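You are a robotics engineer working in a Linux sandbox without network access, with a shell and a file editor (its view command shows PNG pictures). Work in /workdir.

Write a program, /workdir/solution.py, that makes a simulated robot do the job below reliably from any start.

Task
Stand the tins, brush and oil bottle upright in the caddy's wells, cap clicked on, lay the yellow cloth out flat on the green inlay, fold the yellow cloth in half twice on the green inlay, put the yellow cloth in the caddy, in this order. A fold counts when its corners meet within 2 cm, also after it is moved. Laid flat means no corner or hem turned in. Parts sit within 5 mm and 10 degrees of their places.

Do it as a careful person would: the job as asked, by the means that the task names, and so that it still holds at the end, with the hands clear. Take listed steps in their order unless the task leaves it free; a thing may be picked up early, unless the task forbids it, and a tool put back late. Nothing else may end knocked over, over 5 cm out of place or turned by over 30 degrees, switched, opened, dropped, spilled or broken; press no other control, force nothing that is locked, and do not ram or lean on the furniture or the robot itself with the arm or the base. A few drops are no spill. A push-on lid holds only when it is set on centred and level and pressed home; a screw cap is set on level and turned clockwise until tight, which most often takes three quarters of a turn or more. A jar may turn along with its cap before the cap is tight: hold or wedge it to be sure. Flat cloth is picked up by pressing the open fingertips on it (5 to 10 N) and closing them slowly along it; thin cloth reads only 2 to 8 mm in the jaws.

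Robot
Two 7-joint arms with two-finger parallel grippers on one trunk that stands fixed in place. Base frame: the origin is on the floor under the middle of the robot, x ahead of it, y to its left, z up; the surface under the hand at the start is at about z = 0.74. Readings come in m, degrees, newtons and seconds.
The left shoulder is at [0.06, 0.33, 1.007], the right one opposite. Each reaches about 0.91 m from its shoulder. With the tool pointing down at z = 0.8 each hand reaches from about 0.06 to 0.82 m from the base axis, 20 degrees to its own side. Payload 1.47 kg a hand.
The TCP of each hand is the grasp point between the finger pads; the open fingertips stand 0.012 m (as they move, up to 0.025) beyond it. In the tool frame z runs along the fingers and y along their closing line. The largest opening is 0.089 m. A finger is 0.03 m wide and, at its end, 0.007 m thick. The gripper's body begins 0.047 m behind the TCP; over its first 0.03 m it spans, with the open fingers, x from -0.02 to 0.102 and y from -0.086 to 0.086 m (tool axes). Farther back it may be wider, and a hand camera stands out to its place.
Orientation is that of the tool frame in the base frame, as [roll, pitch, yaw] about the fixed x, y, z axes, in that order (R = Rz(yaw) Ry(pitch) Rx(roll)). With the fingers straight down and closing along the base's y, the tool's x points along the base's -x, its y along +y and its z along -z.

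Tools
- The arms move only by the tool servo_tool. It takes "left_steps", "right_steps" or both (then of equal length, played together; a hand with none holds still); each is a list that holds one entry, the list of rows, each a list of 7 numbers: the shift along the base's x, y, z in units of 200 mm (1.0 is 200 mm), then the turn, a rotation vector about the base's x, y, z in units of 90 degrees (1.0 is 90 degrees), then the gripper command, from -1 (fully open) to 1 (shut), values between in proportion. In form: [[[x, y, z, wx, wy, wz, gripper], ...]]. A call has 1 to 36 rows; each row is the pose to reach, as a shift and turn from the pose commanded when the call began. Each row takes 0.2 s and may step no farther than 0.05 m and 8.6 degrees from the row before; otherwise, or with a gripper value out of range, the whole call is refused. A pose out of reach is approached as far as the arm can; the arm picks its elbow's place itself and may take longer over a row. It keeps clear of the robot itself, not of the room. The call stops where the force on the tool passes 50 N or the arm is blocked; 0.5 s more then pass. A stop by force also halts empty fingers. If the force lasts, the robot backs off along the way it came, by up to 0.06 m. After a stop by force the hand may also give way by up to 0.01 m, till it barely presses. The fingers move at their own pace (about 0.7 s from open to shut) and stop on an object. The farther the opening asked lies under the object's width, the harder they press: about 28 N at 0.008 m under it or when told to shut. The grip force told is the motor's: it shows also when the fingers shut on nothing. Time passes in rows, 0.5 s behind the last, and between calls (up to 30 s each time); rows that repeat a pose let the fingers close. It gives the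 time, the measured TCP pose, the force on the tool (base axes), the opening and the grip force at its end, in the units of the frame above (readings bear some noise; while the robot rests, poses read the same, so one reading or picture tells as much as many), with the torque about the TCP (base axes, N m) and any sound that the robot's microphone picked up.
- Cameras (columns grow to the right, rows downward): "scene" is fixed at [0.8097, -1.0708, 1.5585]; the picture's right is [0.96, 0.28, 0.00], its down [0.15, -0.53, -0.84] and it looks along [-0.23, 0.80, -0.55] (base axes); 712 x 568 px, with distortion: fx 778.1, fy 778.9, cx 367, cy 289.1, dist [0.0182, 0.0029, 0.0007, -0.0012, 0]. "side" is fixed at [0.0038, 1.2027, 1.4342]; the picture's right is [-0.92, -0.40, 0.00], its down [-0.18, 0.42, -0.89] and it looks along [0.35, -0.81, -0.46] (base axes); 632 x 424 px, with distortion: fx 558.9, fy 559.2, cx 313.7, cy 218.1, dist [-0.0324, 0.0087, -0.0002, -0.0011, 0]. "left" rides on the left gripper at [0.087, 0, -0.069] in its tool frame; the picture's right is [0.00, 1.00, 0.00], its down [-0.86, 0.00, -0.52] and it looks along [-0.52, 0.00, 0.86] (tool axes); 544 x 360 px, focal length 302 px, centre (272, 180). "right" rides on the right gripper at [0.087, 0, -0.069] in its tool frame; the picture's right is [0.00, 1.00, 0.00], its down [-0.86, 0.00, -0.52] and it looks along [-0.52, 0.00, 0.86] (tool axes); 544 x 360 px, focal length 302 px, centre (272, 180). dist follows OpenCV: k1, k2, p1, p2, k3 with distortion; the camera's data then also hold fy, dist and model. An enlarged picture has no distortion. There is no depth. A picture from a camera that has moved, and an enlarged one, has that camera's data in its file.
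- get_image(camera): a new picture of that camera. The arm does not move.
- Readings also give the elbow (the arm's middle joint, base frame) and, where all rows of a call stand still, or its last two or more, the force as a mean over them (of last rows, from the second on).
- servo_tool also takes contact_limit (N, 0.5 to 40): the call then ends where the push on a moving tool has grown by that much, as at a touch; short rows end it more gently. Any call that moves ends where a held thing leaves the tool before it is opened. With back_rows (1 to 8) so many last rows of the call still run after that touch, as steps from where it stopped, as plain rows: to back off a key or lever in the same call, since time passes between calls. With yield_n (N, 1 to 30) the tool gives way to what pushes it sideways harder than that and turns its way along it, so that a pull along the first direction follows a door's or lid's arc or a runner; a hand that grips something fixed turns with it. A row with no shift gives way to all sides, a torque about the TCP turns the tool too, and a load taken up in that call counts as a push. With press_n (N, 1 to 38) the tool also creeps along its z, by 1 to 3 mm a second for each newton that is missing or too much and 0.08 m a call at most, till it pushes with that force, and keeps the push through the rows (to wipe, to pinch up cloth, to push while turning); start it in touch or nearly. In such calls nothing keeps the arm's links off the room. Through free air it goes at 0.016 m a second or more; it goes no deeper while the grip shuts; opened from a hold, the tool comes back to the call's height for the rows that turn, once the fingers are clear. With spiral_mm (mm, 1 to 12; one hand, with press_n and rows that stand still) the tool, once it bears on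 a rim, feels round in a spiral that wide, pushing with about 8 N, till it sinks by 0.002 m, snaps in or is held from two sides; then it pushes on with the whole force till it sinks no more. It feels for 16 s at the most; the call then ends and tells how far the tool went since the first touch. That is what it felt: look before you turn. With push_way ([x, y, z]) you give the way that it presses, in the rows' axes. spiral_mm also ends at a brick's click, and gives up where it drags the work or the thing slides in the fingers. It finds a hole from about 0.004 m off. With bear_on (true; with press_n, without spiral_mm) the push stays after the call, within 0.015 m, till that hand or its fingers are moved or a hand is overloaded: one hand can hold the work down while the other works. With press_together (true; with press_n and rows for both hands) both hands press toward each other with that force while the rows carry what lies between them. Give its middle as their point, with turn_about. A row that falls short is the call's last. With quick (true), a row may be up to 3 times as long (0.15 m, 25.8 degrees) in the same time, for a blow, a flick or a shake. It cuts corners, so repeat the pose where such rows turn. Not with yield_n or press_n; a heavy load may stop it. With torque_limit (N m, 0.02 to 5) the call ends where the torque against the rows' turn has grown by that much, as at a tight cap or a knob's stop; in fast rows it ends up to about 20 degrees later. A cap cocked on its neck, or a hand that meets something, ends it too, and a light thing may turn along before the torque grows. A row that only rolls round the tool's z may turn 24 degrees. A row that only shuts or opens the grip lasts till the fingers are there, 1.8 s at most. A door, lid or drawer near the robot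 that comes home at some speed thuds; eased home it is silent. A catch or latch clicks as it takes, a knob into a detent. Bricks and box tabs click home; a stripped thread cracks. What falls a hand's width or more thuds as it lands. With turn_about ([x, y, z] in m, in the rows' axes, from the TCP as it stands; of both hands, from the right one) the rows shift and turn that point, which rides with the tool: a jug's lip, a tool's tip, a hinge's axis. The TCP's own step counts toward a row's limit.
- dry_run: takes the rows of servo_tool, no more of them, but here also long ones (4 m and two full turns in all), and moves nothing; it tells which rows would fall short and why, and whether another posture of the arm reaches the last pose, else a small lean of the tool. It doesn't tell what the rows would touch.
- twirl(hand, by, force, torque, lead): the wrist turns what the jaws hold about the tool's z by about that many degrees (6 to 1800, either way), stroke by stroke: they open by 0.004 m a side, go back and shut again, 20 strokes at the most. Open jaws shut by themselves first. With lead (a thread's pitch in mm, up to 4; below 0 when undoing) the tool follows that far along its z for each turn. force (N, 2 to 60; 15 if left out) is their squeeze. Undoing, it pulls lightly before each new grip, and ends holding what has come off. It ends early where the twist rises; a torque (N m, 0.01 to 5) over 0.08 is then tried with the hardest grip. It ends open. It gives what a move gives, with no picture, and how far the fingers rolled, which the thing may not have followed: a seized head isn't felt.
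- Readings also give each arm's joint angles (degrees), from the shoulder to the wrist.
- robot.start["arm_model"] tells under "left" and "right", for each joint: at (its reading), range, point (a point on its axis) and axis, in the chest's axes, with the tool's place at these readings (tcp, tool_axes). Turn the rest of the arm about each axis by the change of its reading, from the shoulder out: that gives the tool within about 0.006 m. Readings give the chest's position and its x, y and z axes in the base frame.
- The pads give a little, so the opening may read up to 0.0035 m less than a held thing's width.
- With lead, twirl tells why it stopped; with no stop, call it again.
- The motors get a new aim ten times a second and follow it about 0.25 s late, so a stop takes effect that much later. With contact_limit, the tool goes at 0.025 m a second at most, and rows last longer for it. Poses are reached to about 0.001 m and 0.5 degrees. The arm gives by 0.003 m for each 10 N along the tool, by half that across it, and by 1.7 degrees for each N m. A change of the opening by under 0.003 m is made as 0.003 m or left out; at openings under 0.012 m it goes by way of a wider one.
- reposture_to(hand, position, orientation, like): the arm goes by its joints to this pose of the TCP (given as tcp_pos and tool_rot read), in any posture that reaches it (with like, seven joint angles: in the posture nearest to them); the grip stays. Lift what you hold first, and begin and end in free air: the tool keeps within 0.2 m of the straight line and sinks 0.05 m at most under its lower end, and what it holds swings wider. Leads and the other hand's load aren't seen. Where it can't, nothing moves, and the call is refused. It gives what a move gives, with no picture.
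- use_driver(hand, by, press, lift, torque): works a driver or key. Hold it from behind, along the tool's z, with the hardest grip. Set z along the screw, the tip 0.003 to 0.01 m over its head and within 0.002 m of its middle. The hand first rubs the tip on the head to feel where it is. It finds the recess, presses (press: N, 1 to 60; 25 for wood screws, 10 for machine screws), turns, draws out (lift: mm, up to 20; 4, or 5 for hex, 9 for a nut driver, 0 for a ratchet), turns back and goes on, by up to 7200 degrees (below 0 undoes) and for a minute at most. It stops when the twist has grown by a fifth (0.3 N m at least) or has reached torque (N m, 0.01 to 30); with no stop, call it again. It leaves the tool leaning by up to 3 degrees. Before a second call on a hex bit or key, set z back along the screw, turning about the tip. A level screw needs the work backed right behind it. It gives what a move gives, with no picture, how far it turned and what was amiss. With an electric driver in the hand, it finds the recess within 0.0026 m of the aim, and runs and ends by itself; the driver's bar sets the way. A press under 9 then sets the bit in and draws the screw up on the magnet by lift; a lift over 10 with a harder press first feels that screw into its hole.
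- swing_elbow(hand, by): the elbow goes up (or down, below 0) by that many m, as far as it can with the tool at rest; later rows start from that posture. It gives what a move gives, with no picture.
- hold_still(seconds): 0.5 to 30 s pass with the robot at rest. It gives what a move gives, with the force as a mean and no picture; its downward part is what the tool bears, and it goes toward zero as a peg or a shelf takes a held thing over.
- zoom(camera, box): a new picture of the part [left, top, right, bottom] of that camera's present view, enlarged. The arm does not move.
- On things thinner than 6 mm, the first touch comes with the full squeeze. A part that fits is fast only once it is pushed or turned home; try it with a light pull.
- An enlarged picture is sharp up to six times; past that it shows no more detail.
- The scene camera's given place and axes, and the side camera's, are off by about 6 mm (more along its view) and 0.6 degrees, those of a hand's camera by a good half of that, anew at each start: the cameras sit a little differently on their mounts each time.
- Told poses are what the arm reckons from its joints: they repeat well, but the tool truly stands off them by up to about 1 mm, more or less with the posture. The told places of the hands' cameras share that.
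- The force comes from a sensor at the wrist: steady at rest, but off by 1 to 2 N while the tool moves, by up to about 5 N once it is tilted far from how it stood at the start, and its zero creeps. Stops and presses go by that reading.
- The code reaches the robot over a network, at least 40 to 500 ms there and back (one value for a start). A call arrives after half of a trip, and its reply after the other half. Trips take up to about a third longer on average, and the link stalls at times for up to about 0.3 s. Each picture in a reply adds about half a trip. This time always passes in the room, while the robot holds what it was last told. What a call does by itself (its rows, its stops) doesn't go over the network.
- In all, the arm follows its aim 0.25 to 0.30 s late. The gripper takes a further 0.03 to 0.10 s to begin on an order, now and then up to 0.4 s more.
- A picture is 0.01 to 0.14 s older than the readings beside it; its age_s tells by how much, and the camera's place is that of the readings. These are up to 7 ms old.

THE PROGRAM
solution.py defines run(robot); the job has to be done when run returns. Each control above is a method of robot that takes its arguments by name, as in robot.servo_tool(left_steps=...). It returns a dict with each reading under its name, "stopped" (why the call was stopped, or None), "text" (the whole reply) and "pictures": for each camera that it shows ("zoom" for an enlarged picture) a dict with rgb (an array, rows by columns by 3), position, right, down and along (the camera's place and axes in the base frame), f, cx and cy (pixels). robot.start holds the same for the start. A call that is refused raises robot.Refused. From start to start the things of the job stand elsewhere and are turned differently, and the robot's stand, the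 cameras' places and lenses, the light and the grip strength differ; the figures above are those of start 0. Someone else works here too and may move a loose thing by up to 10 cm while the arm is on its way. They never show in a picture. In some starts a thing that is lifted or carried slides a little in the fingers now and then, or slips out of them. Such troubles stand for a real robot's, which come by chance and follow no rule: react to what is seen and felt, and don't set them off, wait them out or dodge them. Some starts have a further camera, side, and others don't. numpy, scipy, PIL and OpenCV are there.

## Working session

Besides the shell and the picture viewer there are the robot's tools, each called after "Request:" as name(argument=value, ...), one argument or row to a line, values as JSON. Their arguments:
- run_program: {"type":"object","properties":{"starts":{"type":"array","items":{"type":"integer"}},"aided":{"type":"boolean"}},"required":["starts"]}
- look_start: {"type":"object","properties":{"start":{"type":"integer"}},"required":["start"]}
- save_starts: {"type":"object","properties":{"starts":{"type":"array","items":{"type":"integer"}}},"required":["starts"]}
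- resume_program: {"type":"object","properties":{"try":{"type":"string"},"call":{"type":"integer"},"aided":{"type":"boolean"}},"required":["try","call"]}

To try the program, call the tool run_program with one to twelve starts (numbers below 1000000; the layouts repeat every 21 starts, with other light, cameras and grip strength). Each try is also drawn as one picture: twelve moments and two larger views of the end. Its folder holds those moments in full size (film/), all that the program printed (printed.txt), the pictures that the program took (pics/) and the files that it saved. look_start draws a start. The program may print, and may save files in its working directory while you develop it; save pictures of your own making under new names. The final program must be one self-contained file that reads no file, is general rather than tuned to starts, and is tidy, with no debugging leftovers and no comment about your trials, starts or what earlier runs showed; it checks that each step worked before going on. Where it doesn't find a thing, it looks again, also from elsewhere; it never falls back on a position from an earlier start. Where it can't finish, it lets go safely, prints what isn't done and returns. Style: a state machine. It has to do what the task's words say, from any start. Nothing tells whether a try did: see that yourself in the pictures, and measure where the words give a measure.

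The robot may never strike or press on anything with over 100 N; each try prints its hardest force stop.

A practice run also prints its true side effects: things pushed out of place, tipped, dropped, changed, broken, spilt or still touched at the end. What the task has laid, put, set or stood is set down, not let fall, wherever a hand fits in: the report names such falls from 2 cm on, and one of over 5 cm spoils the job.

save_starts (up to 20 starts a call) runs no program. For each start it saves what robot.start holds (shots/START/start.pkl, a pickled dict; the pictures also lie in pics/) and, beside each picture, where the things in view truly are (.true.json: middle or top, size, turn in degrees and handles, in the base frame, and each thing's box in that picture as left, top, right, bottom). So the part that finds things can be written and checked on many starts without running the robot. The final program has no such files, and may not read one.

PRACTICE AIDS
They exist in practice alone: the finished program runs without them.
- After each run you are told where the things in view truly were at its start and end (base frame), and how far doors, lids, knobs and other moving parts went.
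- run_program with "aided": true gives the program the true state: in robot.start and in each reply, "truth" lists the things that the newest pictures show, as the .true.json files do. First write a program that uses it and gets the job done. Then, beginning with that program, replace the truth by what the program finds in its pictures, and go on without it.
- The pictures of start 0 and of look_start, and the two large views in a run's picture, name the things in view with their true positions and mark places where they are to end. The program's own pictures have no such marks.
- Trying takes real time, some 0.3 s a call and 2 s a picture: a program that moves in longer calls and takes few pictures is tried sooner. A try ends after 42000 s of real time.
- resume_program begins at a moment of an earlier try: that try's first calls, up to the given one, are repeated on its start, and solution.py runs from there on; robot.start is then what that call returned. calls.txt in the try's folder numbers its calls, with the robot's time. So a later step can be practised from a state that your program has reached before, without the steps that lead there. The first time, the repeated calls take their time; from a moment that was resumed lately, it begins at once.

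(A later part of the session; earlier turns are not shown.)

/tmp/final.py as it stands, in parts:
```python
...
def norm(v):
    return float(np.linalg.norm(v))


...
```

Request:
run_program(
  starts=[69,70,71,72,73,74,75,76,77,78,79,80],
  aided=false,
)

```text
start 69: the program ran to its end; ended at 770 s after 429 calls; force stops 0; side effects: none; picture: runs/109_start69/film.png
truly, at the start (base frame, m): polish tin middle [0.454, -0.289, 0.762], turned -121.0 degrees; wax tin middle [0.469, -0.441, 0.762], turned 24.0 degrees; oil bottle middle [0.449, -0.355, 0.782], turned -83.0 degrees; dusting brush middle [0.565, -0.086, 0.748], turned 16.0 degrees; black bottle cap middle [0.387, -0.392, 0.749], turned -175.0 degrees; yellow cloth middle [0.671, -0.044, 0.762], its own corners [[0.627, 0.011, 0.741], [0.565, -0.023, 0.76], [0.737, -0.134, 0.742], [0.729, 0.043, 0.741]], 20% lying open; green inlay top [0.688, 0.177, 0.74], turned -90.0 degrees; caddy top [0.648, -0.288, 0.745], turned -90.0 degrees; caddy middle [0.648, -0.32, 0.753], turned -90.0 degrees; blue t-shirt middle [0.595, 0.332, 0.762], its own corners (two of the hem, then the upper outer ends) [[0.544, 0.309, 0.743], [0.599, 0.338, 0.742], [0.627, 0.27, 0.741], [0.551, 0.447, 0.741]], the middle of its top edge [0.64, 0.367, 0.742], 22% lying open
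truly, at the end (base frame, m): polish tin middle [0.559, -0.417, 0.767], turned -122.0 degrees; wax tin middle [0.629, -0.418, 0.767], turned 24.0 degrees; oil bottle middle [0.689, -0.417, 0.787], turned -83.0 degrees; dusting brush middle [0.747, -0.417, 0.789], turned 60.0 degrees; black bottle cap middle [0.689, -0.417, 0.822], turned -110.0 degrees; yellow cloth middle [0.649, -0.299, 0.749], its own corners [[0.755, -0.232, 0.753], [0.748, -0.233, 0.746], [0.745, -0.23, 0.749], [0.748, -0.229, 0.753]], 26% lying open; green inlay top [0.688, 0.177, 0.74], turned -90.0 degrees; caddy top [0.648, -0.288, 0.745], turned -90.0 degrees; blue t-shirt middle [0.595, 0.332, 0.762], its own corners (two of the hem, then the upper outer ends) [[0.544, 0.309, 0.743], [0.599, 0.338, 0.742], [0.627, 0.27, 0.741], [0.551, 0.447, 0.741]], the middle of its top edge [0.64, 0.367, 0.742], 22% lying open; caddy middle [0.648, -0.32, 0.753], turned -90.0 degrees
Setback: the views of the caddy do not agree
The job is done.

start 70: the program ran to its end; ended at 385 s after 282 calls; force stops 0; side effects: none; picture: runs/109_start70/film.png
truly, at the start (base frame, m): polish tin middle [0.439, -0.23, 0.762], turned -92.0 degrees; wax tin middle [0.479, -0.295, 0.762], turned -85.0 degrees; oil bottle middle [0.433, -0.451, 0.782], turned 28.0 degrees; dusting brush middle [0.497, -0.063, 0.748], turned -4.0 degrees; black bottle cap middle [0.446, -0.369, 0.749], turned 129.0 degrees; yellow cloth middle [0.687, -0.032, 0.758], its own corners [[0.623, 0.007, 0.741], [0.565, -0.059, 0.748], [0.799, -0.102, 0.741], [0.744, 0.098, 0.741]], 28% lying open; green inlay top [0.688, 0.177, 0.74], turned -90.0 degrees; caddy top [0.648, -0.288, 0.745], turned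 -90.0 degrees; blue t-shirt middle [0.595, 0.332, 0.762], its own corners (two of the hem, then the upper outer ends) [[0.544, 0.309, 0.743], [0.599, 0.338, 0.742], [0.627, 0.27, 0.741], [0.551, 0.447, 0.741]], the middle of its top edge [0.64, 0.367, 0.742], 22% lying open
truly, at the end (base frame, m): polish tin middle [0.648, -0.288, 0.769], turned -90.0 degrees; wax tin middle [0.479, -0.295, 0.762], turned -85.0 degrees; oil bottle middle [0.433, -0.451, 0.782], turned 28.0 degrees; dusting brush middle [0.497, -0.063, 0.748], turned -4.0 degrees; black bottle cap middle [0.446, -0.369, 0.749], turned 129.0 degrees; yellow cloth middle [0.687, -0.032, 0.758], its own corners [[0.623, 0.007, 0.741], [0.565, -0.059, 0.748], [0.799, -0.102, 0.741], [0.744, 0.098, 0.741]], 28% lying open; green inlay top [0.688, 0.177, 0.74], turned -90.0 degrees; caddy top [0.648, -0.288, 0.745], turned -90.0 degrees; blue t-shirt middle [0.595, 0.332, 0.762], its own corners (two of the hem, then the upper outer ends) [[0.544, 0.309, 0.743], [0.599, 0.338, 0.742], [0.627, 0.27, 0.741], [0.551, 0.447, 0.741]], the middle of its top edge [0.64, 0.367, 0.742], 22% lying open; caddy middle [0.648, -0.32, 0.753], turned -90.0 degrees
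Setback: the right hand did not arrive (stopped in row 13 (right hand): the held thing left the tool; the commanded pose is now the measured one)
Setback: the right hand did not arrive (stopped in row 5 (right hand): the held thing left the tool; the commanded pose is now the measured one)
Setback: the right hand did not arrive (stopped in row 4 (right hand): the held thing left the tool; the commanded pose is now the measured one)
Not done: the polish tin is not in its place; the wax tin is not in its place; the brush is not in its place; the oil bottle is not in its place; the bottle cap is not in its place; the cloth is not folded and in the caddy.

start 71: the program ran to its end; ended at 851 s after 485 calls; force stops 0; side effects: none; picture: runs/109_start71/film.png
truly, at the start (base frame, m): polish tin middle [0.412, -0.123, 0.762], turned -95.0 degrees; wax tin middle [0.397, -0.222, 0.762], turned -104.0 degrees; oil bottle middle [0.393, -0.307, 0.782], turned 162.0 degrees; dusting brush middle [0.441, 0.049, 0.748], turned -13.0 degrees; black bottle cap middle [0.407, -0.356, 0.749], turned -128.0 degrees; yellow cloth middle [0.67, 0.08, 0.76], its own corners [[0.595, 0.115, 0.741], [0.545, 0.053, 0.756], [0.762, 0.009, 0.743], [0.688, 0.153, 0.753]], 24% lying open; green inlay top [0.638, 0.277, 0.74], turned -90.0 degrees; caddy top [0.598, -0.188, 0.745], turned -90.0 degrees; caddy middle [0.598, -0.22, 0.753], turned -90.0 degrees
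truly, at the end (base frame, m): polish tin middle [0.509, -0.319, 0.767], turned -95.0 degrees; wax tin middle [0.578, -0.318, 0.767], turned -104.0 degrees; oil bottle middle [0.642, -0.318, 0.787], turned 163.0 degrees; dusting brush middle [0.697, -0.317, 0.789], turned -75.0 degrees; black bottle cap middle [0.642, -0.318, 0.822], turned -117.0 degrees; yellow cloth middle [0.593, -0.189, 0.749], its own corners [[0.49, -0.124, 0.751], [0.493, -0.125, 0.752], [0.49, -0.128, 0.752], [0.505, -0.142, 0.748]], 26% lying open; green inlay top [0.638, 0.277, 0.74], turned -90.0 degrees; caddy top [0.598, -0.188, 0.745], turned -90.0 degrees; blue t-shirt middle [0.545, 0.432, 0.762], its own corners (two of the hem, then the upper outer ends) [[0.494, 0.409, 0.743], [0.549, 0.438, 0.742], [0.579, 0.37, 0.742], [0.501, 0.547, 0.741]], the middle of its top edge [0.59, 0.467, 0.742], 22% lying open; caddy middle [0.598, -0.22, 0.753], turned -90.0 degrees
The job is done.

start 72: the program ran to its end; ended at 946 s after 518 calls; force stops 0; side effects: none; picture: runs/109_start72/film.png
truly, at the start (base frame, m): polish tin middle [0.358, -0.185, 0.762], turned -168.0 degrees; wax tin middle [0.33, -0.364, 0.762], turned 113.0 degrees; oil bottle middle [0.333, -0.301, 0.782], turned 73.0 degrees; dusting brush middle [0.463, -0.07, 0.748], turned 13.0 degrees; black bottle cap middle [0.326, -0.44, 0.749], turned 136.0 degrees; yellow cloth middle [0.486, 0.041, 0.757], its own corners [[0.405, 0.061, 0.741], [0.372, 0.008, 0.762], [0.581, -0.027, 0.741], [0.606, 0.154, 0.742]], 31% lying open; green inlay top [0.588, 0.227, 0.74], turned -90.0 degrees; caddy top [0.548, -0.238, 0.745], turned -90.0 degrees; caddy middle [0.548, -0.27, 0.753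], turned -90.0 degrees; blue t-shirt middle [0.495, 0.382, 0.762], its own corners (two of the hem, then the upper outer ends) [[0.444, 0.359, 0.743], [0.499, 0.388, 0.742], [0.527, 0.32, 0.741], [0.451, 0.497, 0.741]], the middle of its top edge [0.54, 0.417, 0.742], 22% lying open
truly, at the end (base frame, m): polish tin middle [0.46, -0.366, 0.767], turned -168.0 degrees; wax tin middle [0.529, -0.367, 0.767], turned 113.0 degrees; oil bottle middle [0.591, -0.366, 0.787], turned 73.0 degrees; dusting brush middle [0.647, -0.367, 0.789], turned 75.0 degrees; black bottle cap middle [0.591, -0.366, 0.822], turned 105.0 degrees; yellow cloth middle [0.549, -0.226, 0.749], its own corners [[0.64, -0.146, 0.748], [0.634, -0.148, 0.757], [0.636, -0.143, 0.746], [0.623, -0.153, 0.748]], 26% lying open; green inlay top [0.588, 0.227, 0.74], turned -90.0 degrees; caddy top [0.548, -0.237, 0.745], turned -90.0 degrees; blue t-shirt middle [0.495, 0.382, 0.762], its own corners (two of the hem, then the upper outer ends) [[0.444, 0.359, 0.743], [0.499, 0.388, 0.742], [0.527, 0.32, 0.741], [0.451, 0.497, 0.741]], the middle of its top edge [0.54, 0.417, 0.742], 22% lying open; caddy middle [0.548, -0.27, 0.753], turned -90.0 degrees
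The job is done.

start 73: the program ran to its end; ended at 1481 s after 728 calls; force stops 0; side effects: none; picture: runs/109_start73/film.png
truly, at the start (base frame, m): polish tin middle [0.365, -0.255, 0.762], turned -76.0 degrees; wax tin middle [0.352, -0.366, 0.762], turned -102.0 degrees; oil bottle middle [0.304, -0.251, 0.782], turned 91.0 degrees; dusting brush middle [0.396, -0.068, 0.748], turned 34.0 degrees; black bottle cap middle [0.313, -0.44, 0.749], turned 115.0 degrees; yellow cloth middle [0.548, 0.031, 0.762], its own corners [[0.48, 0.063, 0.741], [0.43, 0.006, 0.751], [0.61, -0.048, 0.741], [0.533, 0.08, 0.772]], 19% lying open; green inlay top [0.588, 0.177, 0.74], turned -90.0 degrees; caddy top [0.548, -0.288, 0.745], turned -90.0 degrees; caddy middle [0.548, -0.32, 0.753], turned -90.0 degrees; blue t-shirt middle [0.495, 0.332, 0.762], its own corners (two of the hem, then the upper outer ends) [[0.444, 0.309, 0.743], [0.499, 0.338, 0.742], [0.527, 0.27, 0.741], [0.451, 0.447, 0.741]], the middle of its top edge [0.54, 0.367, 0.742], 22% lying open
truly, at the end (base frame, m): polish tin middle [0.462, -0.413, 0.767], turned -75.0 degrees; wax tin middle [0.532, -0.412, 0.767], turned -101.0 degrees; oil bottle middle [0.594, -0.41, 0.787], turned 92.0 degrees; dusting brush middle [0.65, -0.409, 0.789], turned 76.0 degrees; black bottle cap middle [0.594, -0.41, 0.822], turned -92.0 degrees; yellow cloth middle [0.572, 0.007, 0.742], its own corners [[0.363, -0.132, 0.741], [0.379, 0.163, 0.741], [0.777, 0.126, 0.741], [0.747, -0.134, 0.755]], 94% lying open; green inlay top [0.588, 0.177, 0.74], turned -90.0 degrees; caddy top [0.549, -0.281, 0.745], turned -89.0 degrees; blue t-shirt middle [0.495, 0.332, 0.762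], its own corners (two of the hem, then the upper outer ends) [[0.444, 0.309, 0.743], [0.499, 0.338, 0.742], [0.527, 0.27, 0.741], [0.451, 0.447, 0.741]], the middle of its top edge [0.54, 0.367, 0.742], 22% lying open; caddy middle [0.55, -0.313, 0.753], turned -89.0 degrees; folded blue t-shirt middle [0.478, 0.648, 0.771], turned -89.0 degrees; folded blue t-shirt middle [0.488, 0.652, 0.75], turned -91.0 degrees
Not done: the cloth is not folded and in the caddy.

start 74: the program ran to its end; ended at 1510 s after 801 calls; force stops 0; side effects: none; picture: runs/109_start74/film.png
truly, at the start (base frame, m): polish tin middle [0.525, -0.227, 0.762], turned -102.0 degrees; wax tin middle [0.493, -0.313, 0.762], turned 132.0 degrees; oil bottle middle [0.501, -0.389, 0.782], turned -81.0 degrees; dusting brush middle [0.632, -0.111, 0.748], turned -24.0 degrees; black bottle cap middle [0.548, -0.379, 0.749], turned -19.0 degrees; yellow cloth middle [0.71, 0.01, 0.758], its own corners [[0.659, 0.048, 0.741], [0.607, 0.021, 0.768], [0.769, -0.113, 0.742], [0.78, 0.117, 0.744]], 26% lying open; green inlay top [0.738, 0.177, 0.74], turned -90.0 degrees; caddy top [0.698, -0.288, 0.745], turned -90.0 degrees
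truly, at the end (base frame, m): polish tin middle [0.61, -0.419, 0.767], turned -102.0 degrees; wax tin middle [0.678, -0.418, 0.767], turned 131.0 degrees; oil bottle middle [0.742, -0.417, 0.787], turned -81.0 degrees; dusting brush middle [0.797, -0.417, 0.789], turned -60.0 degrees; black bottle cap middle [0.742, -0.417, 0.822], turned 91.0 degrees; yellow cloth middle [0.712, -0.02, 0.742], its own corners [[0.894, 0.126, 0.758], [0.91, -0.103, 0.756], [0.513, -0.127, 0.75], [0.501, 0.113, 0.741]], 88% lying open; green inlay top [0.738, 0.177, 0.74], turned -90.0 degrees; caddy top [0.699, -0.288, 0.745], turned -90.0 degrees; blue t-shirt middle [0.645, 0.332, 0.762], its own corners (two of the hem, then the upper outer ends) [[0.594, 0.309, 0.743], [0.649, 0.338, 0.742], [0.678, 0.27, 0.741], [0.601, 0.447, 0.741]], the middle of its top edge [0.69, 0.367, 0.742], 22% lying open
Setback: no way was found to carry the oil bottle
Setback: the views of the caddy do not agree
Not done: the cloth is not folded and in the caddy.

start 75: the program ran to its end; ended at 1426 s after 625 calls; force stops 0; side effects: none; picture: runs/109_start75/film.png
truly, at the start (base frame, m): polish tin middle [0.385, -0.22, 0.762], turned 150.0 degrees; wax tin middle [0.411, -0.302, 0.762], turned 77.0 degrees; oil bottle middle [0.401, -0.422, 0.782], turned -117.0 degrees; dusting brush middle [0.476, -0.115, 0.748], turned -3.0 degrees; black bottle cap middle [0.35, -0.312, 0.749], turned 123.0 degrees; yellow cloth middle [0.622, -0.017, 0.757], its own corners [[0.582, 0.045, 0.741], [0.517, 0.008, 0.762], [0.657, -0.16, 0.742], [0.693, 0.071, 0.755]], 26% lying open; green inlay top [0.638, 0.177, 0.74], turned -90.0 degrees; caddy top [0.598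, -0.288, 0.745], turned -90.0 degrees; caddy middle [0.598, -0.321, 0.753], turned -90.0 degrees; blue t-shirt middle [0.545, 0.332, 0.762], its own corners (two of the hem, then the upper outer ends) [[0.494, 0.309, 0.743], [0.549, 0.338, 0.742], [0.577, 0.27, 0.741], [0.501, 0.447, 0.741]], the middle of its top edge [0.59, 0.367, 0.742], 22% lying open
truly, at the end (base frame, m): polish tin middle [0.51, -0.417, 0.767], turned 150.0 degrees; wax tin middle [0.579, -0.417, 0.767], turned 76.0 degrees; oil bottle middle [0.641, -0.418, 0.787], turned -117.0 degrees; dusting brush middle [0.697, -0.417, 0.789], turned -75.0 degrees; black bottle cap middle [0.641, -0.418, 0.822], turned 104.0 degrees; yellow cloth middle [0.591, 0.01, 0.743], its own corners [[0.388, -0.137, 0.744], [0.383, 0.149, 0.742], [0.783, 0.157, 0.754], [0.77, -0.117, 0.757]], 94% lying open; green inlay top [0.638, 0.177, 0.74], turned -90.0 degrees; caddy top [0.598, -0.288, 0.745], turned -90.0 degrees; blue t-shirt middle [0.545, 0.332, 0.762], its own corners (two of the hem, then the upper outer ends) [[0.494, 0.308, 0.743], [0.549, 0.338, 0.742], [0.577, 0.27, 0.741], [0.501, 0.447, 0.741]], the middle of its top edge [0.59, 0.367, 0.742], 22% lying open; caddy middle [0.598, -0.32, 0.753], turned -90.0 degrees; folded blue t-shirt middle [0.528, 0.647, 0.771], turned -89.0 degrees
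Not done: the cloth is not folded and in the caddy.

start 76: the program ran to its end; ended at 613 s after 377 calls; force stops 0; side effects: none; picture: runs/109_start76/film.png
truly, at the start (base frame, m): polish tin middle [0.467, -0.174, 0.762], turned -13.0 degrees; wax tin middle [0.411, -0.292, 0.762], turned 1.0 degrees; oil bottle middle [0.47, -0.281, 0.782], turned 25.0 degrees; dusting brush middle [0.51, 0.043, 0.748], turned 21.0 degrees; black bottle cap middle [0.425, -0.379, 0.749], turned 152.0 degrees; yellow cloth middle [0.634, 0.086, 0.762], its own corners [[0.572, 0.148, 0.741], [0.516, 0.092, 0.748], [0.701, 0.002, 0.741], [0.637, 0.131, 0.774]], 18% lying open; green inlay top [0.688, 0.277, 0.74], turned -90.0 degrees; caddy top [0.648, -0.188, 0.745], turned -90.0 degrees; caddy middle [0.648, -0.22, 0.753], turned -90.0 degrees
truly, at the end (base frame, m): polish tin middle [0.561, -0.315, 0.767], turned -15.0 degrees; wax tin middle [0.629, -0.317, 0.767], turned 18.0 degrees; oil bottle middle [0.47, -0.281, 0.782], turned 25.0 degrees; dusting brush middle [0.653, -0.182, 0.753], turned -157.0 degrees; black bottle cap middle [0.425, -0.379, 0.749], turned 152.0 degrees; yellow cloth middle [0.634, 0.086, 0.762], its own corners [[0.572, 0.148, 0.741], [0.516, 0.092, 0.748], [0.701, 0.002, 0.741], [0.637, 0.131, 0.774]], 18% lying open; green inlay top [0.688, 0.277, 0.74], turned -90.0 degrees; caddy top [0.652, -0.189, 0.745], turned -92.0 degrees; blue t-shirt middle [0.595, 0.432, 0.762], its own corners (two of the hem, then the upper outer ends) [[0.544, 0.409, 0.743], [0.599, 0.438, 0.742], [0.627, 0.37, 0.741], [0.551, 0.547, 0.741]], the middle of its top edge [0.64, 0.467, 0.742], 22% lying open
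Setback: the right hand did not arrive (stopped in row 5 (right hand): the held thing left the tool; the commanded pose is now the measured one)
Setback: the right hand did not arrive (stopped in row 5 (right hand): the held thing left the tool; the commanded pose is now the measured one)
Setback: the caddy was not found
Setback: the brush does not go home
Setback: the brush does not go home
Setback: the caddy was not found
Setback: the brush does not go home
Setback: the caddy was not found
Setback: the caddy was not found
Setback: the caddy was not found
Setback: the brush does not go home
Setback: the caddy was not found
Setback: the caddy was not found
Setback: the brush does not go home
Setback: the caddy was not found
Setback: the caddy was not found
Not done: the brush is not in its place; the oil bottle is not in its place; the bottle cap is not in its place; the cloth is not folded and in the caddy.

start 77: the program ran to its end; ended at 1489 s after 773 calls; force stops 0; side effects: none; picture: runs/109_start77/film.png
truly, at the start (base frame, m): polish tin middle [0.397, -0.172, 0.762], turned -141.0 degrees; wax tin middle [0.399, -0.354, 0.762], turned -179.0 degrees; oil bottle middle [0.41, -0.414, 0.782], turned -35.0 degrees; dusting brush middle [0.403, 0.003, 0.748], turned -14.0 degrees; black bottle cap middle [0.346, -0.107, 0.749], turned -164.0 degrees; yellow cloth middle [0.527, 0.049, 0.76], its own corners [[0.459, 0.07, 0.741], [0.447, -0.049, 0.748], [0.57, -0.025, 0.741], [0.535, 0.196, 0.751]], 22% lying open; green inlay top [0.638, 0.227, 0.74], turned -90.0 degrees; caddy top [0.598, -0.238, 0.745], turned -90.0 degrees; caddy middle [0.598, -0.27, 0.753], turned -90.0 degrees
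truly, at the end (base frame, m): polish tin middle [0.51, -0.364, 0.767], turned -141.0 degrees; wax tin middle [0.58, -0.363, 0.767], turned -178.0 degrees; oil bottle middle [0.642, -0.363, 0.787], turned -35.0 degrees; dusting brush middle [0.697, -0.361, 0.789], turned -74.0 degrees; black bottle cap middle [0.642, -0.363, 0.822], turned -91.0 degrees; yellow cloth middle [0.444, 0.094, 0.744], its own corners [[0.384, 0.197, 0.741], [0.374, 0.194, 0.743], [0.37, 0.189, 0.744], [0.37, 0.188, 0.741]], 25% lying open; green inlay top [0.638, 0.227, 0.74], turned -90.0 degrees; caddy top [0.598, -0.233, 0.745], turned -89.0 degrees; blue t-shirt middle [0.545, 0.382, 0.762], its own corners (two of the hem, then the upper outer ends) [[0.494, 0.359, 0.743], [0.549, 0.388, 0.742], [0.577, 0.32, 0.741], [0.501, 0.497, 0.741]], the middle of its top edge [0.59, 0.417, 0.742], 22% lying open; caddy middle [0.598, -0.266, 0.753], turned -89.0 degrees
Not done: the cloth is not folded and in the caddy.

start 78: the program ran to its end; ended at 1042 s after 510 calls; force stops 0; side effects: none; picture: runs/109_start78/film.png
truly, at the start (base frame, m): polish tin middle [0.492, -0.148, 0.762], turned 144.0 degrees; wax tin middle [0.476, -0.256, 0.762], turned 124.0 degrees; oil bottle middle [0.539, -0.287, 0.782], turned -90.0 degrees; dusting brush middle [0.614, -0.024, 0.748], turned -13.0 degrees; black bottle cap middle [0.487, -0.362, 0.749], turned -146.0 degrees; yellow cloth middle [0.659, 0.06, 0.761], its own corners [[0.604, 0.106, 0.741], [0.542, 0.06, 0.757], [0.719, -0.008, 0.741], [0.669, 0.098, 0.773]], 19% lying open; green inlay top [0.738, 0.277, 0.74], turned -90.0 degrees; caddy top [0.698, -0.188, 0.745], turned -90.0 degrees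; caddy middle [0.698, -0.22, 0.753], turned -90.0 degrees
truly, at the end (base frame, m): polish tin middle [0.611, -0.325, 0.767], turned 145.0 degrees; wax tin middle [0.681, -0.323, 0.767], turned 124.0 degrees; oil bottle middle [0.744, -0.322, 0.787], turned -89.0 degrees; dusting brush middle [0.799, -0.322, 0.789], turned 61.0 degrees; black bottle cap middle [0.744, -0.322, 0.822], turned -131.0 degrees; yellow cloth middle [0.693, -0.178, 0.749], its own corners [[0.783, -0.099, 0.748], [0.781, -0.099, 0.746], [0.786, -0.1, 0.746], [0.782, -0.105, 0.761]], 26% lying open; green inlay top [0.738, 0.277, 0.74], turned -90.0 degrees; caddy top [0.699, -0.194, 0.745], turned -89.0 degrees; blue t-shirt middle [0.645, 0.432, 0.762], its own corners (two of the hem, then the upper outer ends) [[0.594, 0.409, 0.743], [0.649, 0.438, 0.742], [0.677, 0.37, 0.741], [0.601, 0.547, 0.741]], the middle of its top edge [0.69, 0.467, 0.742], 22% lying open
Setback: the wax tin has moved
Setback: the bottle cap has moved
The job is done.

start 79: the program ran to its end; ended at 1085 s after 584 calls; force stops 0; side effects: none; picture: runs/109_start79/film.png
truly, at the start (base frame, m): polish tin middle [0.455, -0.178, 0.762], turned 98.0 degrees; wax tin middle [0.471, -0.38, 0.762], turned -143.0 degrees; oil bottle middle [0.408, -0.391, 0.782], turned -76.0 degrees; dusting brush middle [0.482, -0.035, 0.748], turned 11.0 degrees; black bottle cap middle [0.459, -0.27, 0.749], turned -179.0 degrees; yellow cloth middle [0.668, -0.013, 0.76], its own corners [[0.607, 0.038, 0.741], [0.554, -0.003, 0.759], [0.79, -0.078, 0.744], [0.691, 0.086, 0.741]], 23% lying open; green inlay top [0.688, 0.227, 0.74], turned -90.0 degrees; caddy top [0.648,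 -0.238, 0.745], turned -90.0 degrees; blue t-shirt middle [0.595, 0.382, 0.762], its own corners (two of the hem, then the upper outer ends) [[0.544, 0.359, 0.743], [0.599, 0.388, 0.742], [0.627, 0.32, 0.741], [0.551, 0.497, 0.741]], the middle of its top edge [0.64, 0.417, 0.742], 22% lying open; caddy middle [0.648, -0.27, 0.753], turned -90.0 degrees
truly, at the end (base frame, m): polish tin middle [0.56, -0.367, 0.767], turned 98.0 degrees; wax tin middle [0.628, -0.368, 0.767], turned -143.0 degrees; oil bottle middle [0.692, -0.367, 0.787], turned -76.0 degrees; dusting brush middle [0.747, -0.368, 0.789], turned 60.0 degrees; black bottle cap middle [0.692, -0.367, 0.822], turned -121.0 degrees; yellow cloth middle [0.648, -0.246, 0.749], its own corners [[0.551, -0.177, 0.746], [0.548, -0.175, 0.748], [0.543, -0.183, 0.753], [0.546, -0.186, 0.746]], 27% lying open; green inlay top [0.688, 0.227, 0.74], turned -90.0 degrees; caddy top [0.648, -0.238, 0.745], turned -90.0 degrees; blue t-shirt middle [0.595, 0.382, 0.762], its own corners (two of the hem, then the upper outer ends) [[0.544, 0.359, 0.743], [0.599, 0.388, 0.742], [0.627, 0.32, 0.741], [0.551, 0.497, 0.741]], the middle of its top edge [0.64, 0.417, 0.742], 22% lying open; caddy middle [0.648, -0.27, 0.753], turned -90.0 degrees
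The job is done.

start 80: the program ran to its end; ended at 913 s after 453 calls; force stops 0; side effects: none; picture: runs/109_start80/film.png
truly, at the start (base frame, m): polish tin middle [0.314, -0.196, 0.762], turned -76.0 degrees; wax tin middle [0.348, -0.378, 0.762], turned 149.0 degrees; oil bottle middle [0.384, -0.199, 0.782], turned -31.0 degrees; dusting brush middle [0.4, -0.062, 0.748], turned 27.0 degrees; black bottle cap middle [0.346, -0.3, 0.749], turned -89.0 degrees; yellow cloth middle [0.591, 0.007, 0.76], its own corners [[0.52, 0.066, 0.741], [0.479, -0.008, 0.75], [0.676, -0.08, 0.741], [0.565, 0.068, 0.779]], 19% lying open; green inlay top [0.588, 0.227, 0.74], turned -90.0 degrees; caddy top [0.548, -0.238, 0.745], turned -90.0 degrees; caddy middle [0.548, -0.27, 0.753], turned -90.0 degrees; blue t-shirt middle [0.495, 0.382, 0.762], its own corners (two of the hem, then the upper outer ends) [[0.444, 0.359, 0.743], [0.499, 0.388, 0.742], [0.527, 0.32, 0.741], [0.451, 0.497, 0.741]], the middle of its top edge [0.54, 0.417, 0.742], 22% lying open
truly, at the end (base frame, m): polish tin middle [0.46, -0.368, 0.767], turned -75.0 degrees; wax tin middle [0.529, -0.368, 0.767], turned 149.0 degrees; oil bottle middle [0.592, -0.367, 0.787], turned -31.0 degrees; dusting brush middle [0.647, -0.367, 0.789], turned 75.0 degrees; black bottle cap middle [0.592, -0.367, 0.822], turned -118.0 degrees; yellow cloth middle [0.55, -0.251, 0.749], its own corners [[0.45, -0.179, 0.749], [0.45, -0.179, 0.747], [0.45, -0.187, 0.746], [0.455, -0.184, 0.764]], 25% lying open; green inlay top [0.588, 0.227, 0.74], turned -90.0 degrees; caddy top [0.548, -0.238, 0.745], turned -90.0 degrees; blue t-shirt middle [0.495, 0.382, 0.762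], its own corners (two of the hem, then the upper outer ends) [[0.444, 0.359, 0.743], [0.499, 0.388, 0.742], [0.527, 0.32, 0.741], [0.451, 0.497, 0.741]], the middle of its top edge [0.54, 0.417, 0.742], 22% lying open; caddy middle [0.548, -0.27, 0.753], turned -90.0 degrees
Setback: the polish tin has moved
The job is done.
```

```bash
cd /workdir; python3 - <<'E'
import numpy as np, itertools
C={69:[[0.755,-0.232,0.753],[0.748,-0.233,0.746],[0.745,-0.23,0.749],[0.748,-0.229,0.753]],
71:[[0.49,-0.124,0.751],[0.493,-0.125,0.752],[0.49,-0.128,0.752],[0.505,-0.142,0.748]],
72:[[0.64,-0.146,0.748],[0.634,-0.148,0.757],[0.636,-0.143,0.746],[0.623,-0.153,0.748]],
78:[[0.783,-0.099,0.748],[0.781,-0.099,0.746],[0.786,-0.1,0.746],[0.782,-0.105,0.761]],
79:[[0.551,-0.177,0.746],[0.548,-0.175,0.748],[0.543,-0.183,0.753],[0.546,-0.186,0.746]],
80:[[0.45,-0.179,0.749],[0.45,-0.179,0.747],[0.45,-0.187,0.746],[0.455,-0.184,0.764]]}
for k,c in C.items():
    c=np.array(c); print(k,[round(1000*np.linalg.norm(a-b),1) for a,b in itertools.combinations(c,2)])
E
ls runs/109_start70; tail -30 runs/109_start70/calls.txt | cut -c1-200
```

```text
69 [np.float64(9.9), np.float64(11.0), np.float64(7.6), np.float64(5.2), np.float64(8.1), np.float64(5.1)]
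71 [np.float64(3.3), np.float64(4.1), np.float64(23.6), np.float64(4.2), np.float64(21.2), np.float64(20.9)]
72 [np.float64(11.0), np.float64(5.4), np.float64(18.4), np.float64(12.2), np.float64(15.1), np.float64(16.5)]
78 [np.float64(2.8), np.float64(3.7), np.float64(14.4), np.float64(5.1), np.float64(16.2), np.float64(16.3)]
79 [np.float64(4.1), np.float64(12.2), np.float64(10.3), np.float64(10.7), np.float64(11.4), np.float64(8.2)]
80 [np.float64(2.0), np.float64(8.5), np.float64(16.6), np.float64(8.1), np.float64(18.4), np.float64(18.9)]
calls.txt
film
film.png
pics
printed.txt
solution.py
253 346.5 s zoom
254 349.4 s servo_tool
255 350.9 s servo_tool
256 352.7 s servo_tool
257 352.7 s get_image
258 352.9 s zoom
259 353.7 s servo_tool
260 356.3 s servo_tool
261 357.5 s servo_tool
262 359.0 s servo_tool
263 361.6 s servo_tool
264 361.7 s get_image
265 361.9 s zoom
266 363.4 s dry_run
267 366.9 s servo_tool
268 367.0 s get_image
269 367.1 s zoom
270 369.9 s servo_tool
271 371.4 s servo_tool
272 373.2 s servo_tool
273 373.2 s get_image
274 373.4 s zoom
275 374.4 s servo_tool
276 377.1 s servo_tool
277 378.3 s servo_tool
278 379.9 s servo_tool
279 381.5 s servo_tool
280 381.5 s get_image
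281 381.7 s zoom
282 384.8 s servo_tool
```

```bash
cd /workdir; cat src/65_stower.py; cat src/60_grips.py
```

```text
# ----------------------------------------------------------------------------
# Finding, taking and putting the parts with the right hand
# ----------------------------------------------------------------------------

class Stower:
    def __init__(self, scout):
        self.scout, self.arms, self.eyes, self.room = scout, scout.arms, scout.eyes, scout.room
        self.route = None

    def close_up(self, view, shape, place):
        return self.eyes.zoom("right", view, place[0] + (shape.rims(place) - place[0]) * (1 + 0.024 / shape.length))

    def survey(self, wanted):
        """Looks over the table from more and more places until the wanted part is made out;
        failing that, the likeliest place is kept for a close look."""
        room = self.room
        views, doubtful, loose = [], [], [shape for shape in PARTS if shape not in room.stowed]
        for k in range(len(Scout.LOOKOUTS)):
            view = self.scout.lookout(k)
            if view and not views and not self.scout.caddy_stands(view):
                self.scout.measure_caddy()
            views = views[-1:] + [view] if view else views
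            if view is None or len(views) < 2:
                continue
            for shape in list(loose):
                found = self.candidates(shape, views)
                log('   survey', k, shape.name, [(round(f[0], 2), np.round(f[1][0], 3).tolist()) for f in found[:1]])  #DBG
                if found and found[0][0] > 0.5:
                    room.places[shape] = found[0][1]
                    loose.remove(shape)
                else:
                    room.places.pop(shape, None)
                    doubtful += [f for f in found[:1] if shape is wanted and f[0] > 0.33]
            if wanted not in loose:
                return
        if not doubtful:
            raise Trouble(f"the {wanted.name} was not found")
        room.places[wanted] = max(doubtful, key=lambda f: f[0])[1]

    def candidates(self, shape, views):
        """Places where the part may be, best first, but for those in another part or in the dark of an empty well."""
        room, goal = self.room, self.room.goal(shape)
        wells = [room.caddy.well(owner) for owner in Caddy.WELLS if owner not in room.stowed] if shape is CAP else []
        found = [(likeness, place) for likeness, place in room.search(shape, views)
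                 if all(other.distance(p, place[0]) > 0 for other, p in room.places.items() if other is not shape)
                 and all(norm((well - place[0])[:2]) > 0.012 for well in wells)]
        if shape is CAP and BOTTLE in room.stowed:
            found.append((min(CAP.likeness(view, goal[0][None], UP)[0] for view in views), goal))
        return sorted(found, key=lambda f: -f[0])

    def locate(self, shape, slants):
        """Measures a part's place from close above; False if it is not about where it was last seen."""
        guess = self.room.places[shape][0]
        for _ in range(2):
            view = self.scout.view_of("right", guess, 0.23, slants)
            found = self.candidates(shape, [view]) if view else []
            if not found or found[0][0] < 0.4:
                return False
            best, (centre, _) = max(found, key=lambda f: f[0] - 0.5 * norm(f[1][0] - guess))
            if norm((centre - guess)[:2]) < 0.035:
                break
            guess = centre
        found = [f for f in found if f[0] > best - 0.35 and norm(f[1][0] - centre) < 0.045]
        close = self.eyes.zoom("right", view, centre + (shape.length / 2 + 0.018) * np.vstack([np.eye(3), -np.eye(3)]))
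        fits = [(*shape.fit(place, [close], above=self.hidden_below(place)), likeness) for likeness, place in found]
        place, share, likeness = max(fits, key=lambda f: f[1] + 0.4 * f[2])
        log('   locate', shape.name, np.round(place[0], 4), np.round(place[1], 2), round(share, 2), round(likeness, 2)); logtruth(shape, place)  #DBG
        if share < (0.2 if likeness > 0.95 and standing(place[1]) else 0.5):
            return False
        self.room.places[shape] = self.open_end_down(place, close) if shape is CAP else place
        return self.others_in_place(view, shape)

    def hidden_below(self, place):
        caddy = self.room.caddy
        in_block = (np.abs(caddy.local(place[0])[:2]) < caddy.HALF).all() and not caddy.over_tray(place[0])
        return caddy.top[2] if in_block else 0.0

    def others_in_place(self, view, shape):
        """Whether the taller loose parts that the picture shows are still where they were."""
        return all(other.likeness(view, centre[None], axis)[0] > 0.15
                   for other, (centre, axis) in self.room.places.items()
                   if other is not shape and other not in self.room.stowed and other.half_height(axis) > 0.012
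                   and view.sees(other.rims((centre, axis))).all())

    def open_end_down(self, place, top_view):
        """The cap's place with its axis from the open end to the closed one, found by looking into its ends."""
        centre, axis = place

        def hollowness(view, end):
            (middle, way), share = CAP.fit((centre, -end), [view], RESTING, 0.003)
            face, light = middle - way * CAP.length / 2, view.rgb.astype(np.float32).mean(-1) + 2
            inner, rim = (np.median(view.sample(light, face + ring((0, 0, 0), r, 24)[0] @ frame_about(way).T))
                          for r in (0.004, 0.0077))
            log('   hollow', np.round(end, 2), round(inner / rim, 2), round(share, 2))  #DBG
            return (0.75 - inner / rim) * (share > 0.4)

        if standing(axis):
            return centre, -UP if hollowness(top_view, UP) > 0 else UP
        evidence = 0.5 * (CAP.fit(place, [top_view])[1] - CAP.fit((centre, -axis), [top_view])[1])
        log('   chamfer', round(evidence, 2))  #DBG
        for sign in (1, -1) if evidence > 0 else (-1, 1):
            end = -sign * axis
            view = abs(evidence) < 0.3 and self.scout.view_of("right", centre, 0.25, (55, 45),
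                                                              azimuth(end) + np.array([0, 20, -20]))
            if view:
                evidence += sign * hollowness(self.close_up(view, CAP, place), end)
        return centre, axis if evidence > 0 else -axis

    def plan(self, shape):
        """Whether there is a way for the part to its goal, or first into the tray, lying or standing so that it can go on."""
        room, start, goal = self.room, self.room.places[shape], self.room.goal(shape)
        planner = Planner(room, shape)

        def route_to(place, mouth):
            for _, width, take, put in planner.grips(start, place)[:10]:
                way = planner.way(start, moved(take, opening=width), moved(put, opening=width), mouth)
                if way and self.arms.can_follow({"right": [way[0], take] + way + [put]}):
                    return Route(width, take, way, put, start, place)
            return None

        route = route_to(goal, room.goal(BOTTLE)[0][2] + BOTTLE.length / 2 if shape is CAP else room.caddy.top[2])
        if route is None:
            for place in planner.stopovers(start, goal)[:6]:
                route = route or route_to(place, room.caddy.top[2])
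        route and log('   route', shape.name, 'take', np.round(route.take, 3).tolist(), 'put', np.round(route.put, 3).tolist(), 'way z', [round(float(q[2]), 3) for q in route.way], np.round(route.goal[1], 2))  #DBG
        self.route = route
        return route is not None

    def nudge(self, shape):
        """Draws a part that cannot be taken where it lies toward more room, with the shut fingertips on top of it."""
        room, arms, (centre, axis) = self.room, self.arms, self.room.places[shape]
        top, options = centre + shape.half_height(axis) * UP, []
        bearing = max(range(0, 360, 15), key=lambda a: room.clearance(centre + at(0.03 * heading(a), 0.03), without=shape)
                      + 0.3 * (room.caddy.over_tray(centre + at(0.04 * heading(a), 0)) == room.caddy.over_tray(centre)))
        way = at(heading(bearing), 0)
        for face, lean in itertools.product(range(-135, 136, 15), (0, 12, 24)):
            q = by_tip("right", top, face, -lean * way[:2])
            q = moved(q, UP * (top[2] - lowest(q)))
            gap = min(room.clearance(*hand_spheres(moved(q, by)), without=shape) for by in (0 * UP, 0.03 * UP, 0.022 * way))
            options += [(strain("right", q) + lean / 20 - 200 * min(gap, 0.01), q)] * (gap > 0.002)
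        if shape.half_height(axis) > 0.025 or not options:
            raise Trouble(f"no way was found to carry the {shape.name}")
        q = min(options, key=lambda o: o[0])[1]
        log('   NUDGE', bearing, q.round(3))  #DBG
        self.scout.travel({"right": moved(q, 0.012 * UP)})
        arms.move({"right": [moved(q, -0.004 * UP)]}, step=0.003, contact_limit=2.5)
        arms.move({"right": [moved(arms.pose("right"), 0.022 * way)]}, step=0.003)
        arms.shift("right", 0.04 * UP, step=0.01)

    def holds(self):
        return (self.route is not None and self.arms.opening["right"] < self.route.width
                and -0.005 < self.arms.width("right") - self.route.width < 0.004)

    def pick(self, shape):
        """Takes the part after a last look at it; returns its place in the tool's axes."""
        arms, route = self.arms, self.route
        top = shape.rims(route.start)[:, 2].max()
        self.scout.travel({"right": moved(route.take, UP * (top + 0.016 - lowest(route.take)))})
        close = self.close_up(self.eyes.look("right"), shape, route.start)
        place, share = shape.fit(route.start, [close], above=self.hidden_below(route.start))
        off = at((place[0] - route.start[0])[:2], 0)
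        log('   hover', np.round(off * 1000, 1), round(np.degrees(np.arccos(min(1, place[1] @ route.start[1]))), 1), round(share, 2))  #DBG
        if share < (0.4 if norm(off) < 0.003 else 0.6) or place[1] @ route.start[1] < 0.99:
            raise Trouble(f"the {shape.name} has moved")
        off *= 0.5 if norm(off) < 0.0025 else 1
        take = moved(route.take, off)
        arms.move({"right": [moved(arms.pose("right"), off), take]}, step=0.005, contact_limit=5)
        if arms.pose("right")[2] > take[2] + 0.003:
            raise Trouble(f"the fingers met something at the {shape.name}")
        arms.move({"right": [moved(take, opening=route.width - 0.008)] * 2})
        if not self.holds():
            raise Trouble(f"the jaws missed the {shape.name}")
        del self.room.places[shape]
        frame = arms.frame("right")
        return (route.start[0] + off - arms.read("right", "tcp_pos")) @ frame, route.start[1] @ frame

    def carry(self, shape):
        way = [moved(q, opening=self.arms.opening["right"]) for q in self.route.way]
        self.arms.go({"right": way[:1] * 2 + way[1:]}, step=0.025, turn=6)
        if not self.holds():
            raise Trouble(f"the {shape.name} has slipped out")

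    def held_place(self, held):
        frame = self.arms.frame("right")
        return self.arms.read("right", "tcp_pos") + frame @ held[0], frame @ held[1]

    def regard_held(self, shape, held):
        """The part's place in the tool's axes as the camera shows it now."""
        frame, place = self.arms.frame("right"), self.held_place(held)
        close = self.close_up(self.eyes.look("right"), shape, place)
        seen, share = shape.fit(place, [close], (0.004, 0.0002, 0.006, 0.002, 0.12, 0.002), 0.008, frame)
        shift, tilt = seen[0] - place[0], np.degrees(np.arccos(min(1, seen[1] @ place[1])))
        log('   held', np.round(shift @ frame * 1000, 1), round(tilt, 1), round(share, 2)); logtruth(shape, place); logtruth(shape, seen)  #DBG
        if share < 0.5 or (norm(shift) < 0.002 and tilt < 3):
            return held
        return (seen[0] - self.arms.read("right", "tcp_pos")) @ frame, seen[1] @ frame

    def pose_for(self, held, goal):
        """The pose near the present one that has the held part at the goal."""
        now, (_, axis) = self.arms.pose("right"), self.held_place(held)
        frame = turning(np.cross(axis, goal[1])) @ self.arms.frame("right")
        face, lean = face_and_lean(frame, now[3])
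        return pose(goal[0] - frame @ held[0], face, lean, now[6])

    def lower(self, put):
        """Goes down to a pose until the part bears; returns how far above the pose it came to rest."""
        arms = self.arms
        arms.move({"right": [moved(put, z=arms.pose("right")[2])]}, step=0.005)
        arms.move({"right": [moved(put, -0.0015 * UP)]}, step=0.004, contact_limit=4)
        return arms.pose("right")[2] - put[2]

    def put(self, shape, held, goal):
        """Lowers the held part onto the goal; a broad one feels its way into its well if it lands on the rim."""
        arms, put, in_tray = self.arms, self.pose_for(held, goal), self.room.caddy.over_tray(goal[0])
        short = self.lower(put)
        log('   put short', round(short * 1000, 1))  #DBG
        for width in (4, 7) if shape.hold.width > 0.02 and not in_tray else ():
            if short > 0.009 and self.holds():
                arms.move({"right": [arms.pose("right")] * 2}, press_n=8, push_way=[0, 0, -1], spiral_mm=width)
                if arms.pose("right")[2] - put[2] < short - 0.0015:
                    self.lower(moved(arms.pose("right"), z=put[2]))
                short = arms.pose("right")[2] - put[2]
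                log('   spiral short', round(short * 1000, 1))  #DBG
        if not self.holds():
            raise Trouble(f"the {shape.name} has slipped out")
        if short > (0.018 if in_tray else 0.009):
            raise Trouble(f"the {shape.name} does not go home")
        self.let_go()
        self.room.places[shape] = goal

    def let_go(self):
        """Opens the jaws a little and draws them straight up."""
        arms = self.arms
        here = moved(arms.pose("right"), opening=max(arms.opening["right"], arms.width("right") + 0.012))
        arms.move({"right": [here, here]})
        self.route = None
        arms.go({"right": [moved(here, 0.012 * UP), moved(here, UP * max(0.02, self.room.table + 0.11 - lowest(here)))]},
                step=0.02)

    def put_back(self):
        """Takes what the hand holds back the way it came, and sets it down where it was taken."""
        now = self.arms.pose("right")
        way = [moved(q, 0.008 * UP, opening=now[6]) for q in self.route.way]
        nearest = min(range(len(way)), key=lambda k: norm((way[k] - now)[:2]))
        self.arms.go({"right": [moved(now, z=max(now[2], way[nearest][2]))] + way[nearest::-1]}, step=0.025, turn=6)
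        self.lower(moved(self.route.take, -0.004 * UP, opening=now[6]))
        self.let_go()

    def is_home(self, shape, slants=(35, 20, -25)):
        """Looks whether the part stands upright at its goal, with the caddy where it was."""
        goal = self.room.goal(shape)
        view = self.scout.view_of("right", goal[0], 0.24, slants)
        if view is None:
            return False
        spread = (0.003, 0.003, 0.003 if shape is CAP else 0.0005, 0.05, 0.05, 0.05)
        (centre, axis), share = shape.fit(goal, [self.close_up(view, shape, goal)], spread, above=self.hidden_below(goal))
        log('   CHECK', np.round((centre - goal[0]) * 1000, 1), np.round(axis, 3), share); logtruth(shape, (centre, axis))  #DBG
        return (share > 0.5 and norm(centre - goal[0]) < 0.0045 and axis[2] > np.cos(np.radians(8))
                and self.scout.caddy_stands(view, 0.3, 0.005))

    def press_cap(self):
        """Presses the cap with the shut fingertips, harder and harder, until it is heard to snap."""
        arms, top = self.arms, self.room.goal(CAP)[0] + UP * CAP.length / 2
        over = by_tip("right", top + 0.015 * UP, 0.0)
        self.scout.travel({"right": over})
        if not arms.move({"right": [moved(over, -0.022 * UP)]}, step=0.003, contact_limit=3):
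            raise Trouble("the fingers did not meet the cap")
        before = arms.snaps
        for force in (10, 19, 28, 38, 38):
            if arms.snaps == before:
                eased = moved(arms.pose("right"), at(np.clip(0.0005 * arms.force("right")[:2], -0.003, 0.003), 0))
                arms.move({"right": [eased] * 6}, press_n=force, push_way=[0, 0, -1])
        arms.shift("right", 0.05 * UP)
        return arms.snaps > before


# ----------------------------------------------------------------------------
# Planning how a part is taken, carried and put
# ----------------------------------------------------------------------------

# A grip's style: the height on the part where the fingers end, their angle from its axis, the camera's side,
# the width between the jaws, whether they take the part by its ends, and how far off the middle of their pads.
Style = collections.namedtuple("Style", "height angle flip width by_ends off")
Route = collections.namedtuple("Route", "width take way put start goal")


def grip_pose(shape, place, style, side, margin):
    """The right hand's pose that holds the shape; side is the direction from its axis toward the hand."""
    centre, axis = place
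    c, s = heading(style.angle)
    z, x = -c * axis - s * side, s * axis - c * side
    past = PAD if s < 0.01 else min(shape.hold.width / 2 - 0.0015, 0.012)
    if style.by_ends:
        x = np.cross(axis, z)
        tip = centre - past * side
    else:
        tip = centre + (style.height - shape.length / 2) * axis - past * side - PAD * np.sign(90 - style.angle) * x
    tip, x = tip + style.off * x, style.flip * x
    return pose_of("right", tip - tip_length(style.width) * z, np.stack([x, np.cross(z, x), z], 1), style.width + margin)


class Planner:
    """Ways to move one part in the room as it is now."""

    def __init__(self, room, shape):
        self.room, self.shape = room, shape
        self.known = {}

    def clearance(self, centres, radii=0.0):
        return self.room.clearance(centres, radii, without=self.shape)

    def stances(self, place, style, margins):
        """The poses of a style that are in reach and clear of the room, with their costs, cheapest first."""
        key = (*place[0], *place[1], *style, *margins)
        if key in self.known:
        axis, found = place[1], []
        for side in [at(heading(a), 0) for a in range(0, 360, 15)] if standing(axis) else [UP]:
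            for rank, margin in enumerate(margins):
                q = grip_pose(self.shape, place, style, unit(side - (side @ axis) * axis), margin)
                cost = strain("right", q) + strain("right", moved(q, 0.05 * UP))
                if norm(q[4:6]) > 75 or cost == np.inf or self.clearance(*wrist_spheres("right", q)) < 0:
                    break
                centres, radii = hand_spheres(q)
                near = self.clearance(centres + np.array([0.006, 0.02, 0.04])[:, None, None] * UP, radii)
                if near > 0.003 and self.clearance(centres, radii) > 0.0005:
                    found.append((cost + 0.5 * rank + 200 * max(0, 0.007 - near), q))
                    if near > 0.007:
                        break
        self.known[key] = sorted(found, key=lambda f: f[0])[:8]

    def grips(self, start, goal):
        """Pairs of poses that take the part at the start and put it at the goal, with costs, cheapest first."""
        hold, length, found = self.shape.hold, self.shape.length, []
        holds = [(hold.top, 0), (hold.across, 90), (length - hold.top, 180)]
        if self.room.caddy.over_tray(start[0]):
            holds += [(hold.aslant, a) for a in (33, 38, 43, 48)] + [(length - hold.aslant, 135)]
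        cramped = self.clearance(self.shape.rims(start) + 0.015 * UP) < 0.0145
        offs = (0, 0.006, -0.006, 0.0115, -0.0115) if cramped else (0,)
        styles = [Style(*how, flip, hold.width, False, off) for how in holds for flip in (1, -1) for off in offs]
        if length < 0.05 and not standing(start[1]) and not standing(goal[1]):
            styles += [Style(0, 90, flip, length, True, off) for flip in (1, -1) for off in offs]
        for style in styles:
            takes = self.stances(start, style, (0.022, 0.013, 0.008))
            puts = self.stances(goal, style, (0.012,)) if takes else []
            awkward = style.by_ends + 150 * abs(style.off)
            found += [(a + b + awkward + norm(take[3:6] - put[3:6]) / 200 + abs(take[3]) / 400, style.width, take, put)
                      for (a, take), (b, put) in itertools.product(takes, puts)]
        return sorted(found, key=lambda f: f[0])

    def way(self, start, take, put, mouth):
        """The lowest clear way from above the pose `take` to above `put`, where the part's foot is over `mouth`.
        It leaves the part room to slide a little in the fingers."""
        held = (self.shape.rims(start) - take[:3]) @ axes(take)

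        def lifted(q, foot):
            return moved(q, UP * max(0.01, foot - (q[:3] + held @ axes(q).T)[:, 2].min()))

        def gap(q):
            return self.clearance(q[:3] + held @ axes(q).T)

        def clear(a, b, least):
            count = int(max(norm(a[:3] - b[:3]) / 0.008, norm(a[3:6] - b[3:6]) / 6)) + 2
            return all(gap(q) > least and self.clearance(*hand_spheres(q)) > 0.0065 for q in np.linspace(a, b, count))

        aside = at(across(unit(put[:2] - take[:2])), 0)
        for extra, roomy in itertools.product((0, 0.017, 0.037, 0.06, 0.08), (0.015, 0.0)):
            level = self.room.caddy.top[2] + 0.018 + extra
            first, last = lifted(take, level), lifted(put, max(level, mouth + 0.012))
            least = max(0.0065, min(roomy, gap(first) - 0.001, gap(last) - 0.001))
            if not (clear(first, first, least) and clear(last, last, least)):
                continue
            if clear(first, last, least):
                return [first, last]
            for off, share in itertools.product((0, 0.05, -0.05, 0.1, -0.1), (0.7, 0.4, 1.0, 0.0)):
                via = moved(first + share * (last - first), off * aside, z=last[2] if share > 0.5 else None)
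                if in_reach("right", via) and clear(first, via, least) and clear(via, last, least):
                    return [first, via, via, last]
        return None

    def stopovers(self, start, goal):
        """Places in the tray that the part can be brought to, first those from which it goes on best."""
        shape, found = self.shape, []
        ways = [shape.lying(yaw) for yaw in range(0, 360, 30)] + [UP] * (shape.hold.width > 0.02)
        ways += [start[1]] * bool(shape is CAP and standing(start[1]) and not self.room.caddy.over_tray(start[0]))
        for x, axis in itertools.product((-0.06, 0.0, 0.06), ways):
            place = (self.room.caddy.tray(x) + shape.half_height(axis) * UP, axis)
            other = norm(place[0] - start[0]) > 0.03 or axis @ start[1] < 0.95
            there = other and self.clearance(shape.rims(place) + 0.02 * UP) > 0.012 and self.grips(start, place)
            if there:
                onward = self.grips(place, goal)
                found.append((there[0][0] + (2 * onward[0][0] if onward else 50) + abs(x), place))
        return [place for _, place in sorted(found, key=lambda f: f[0])]
```

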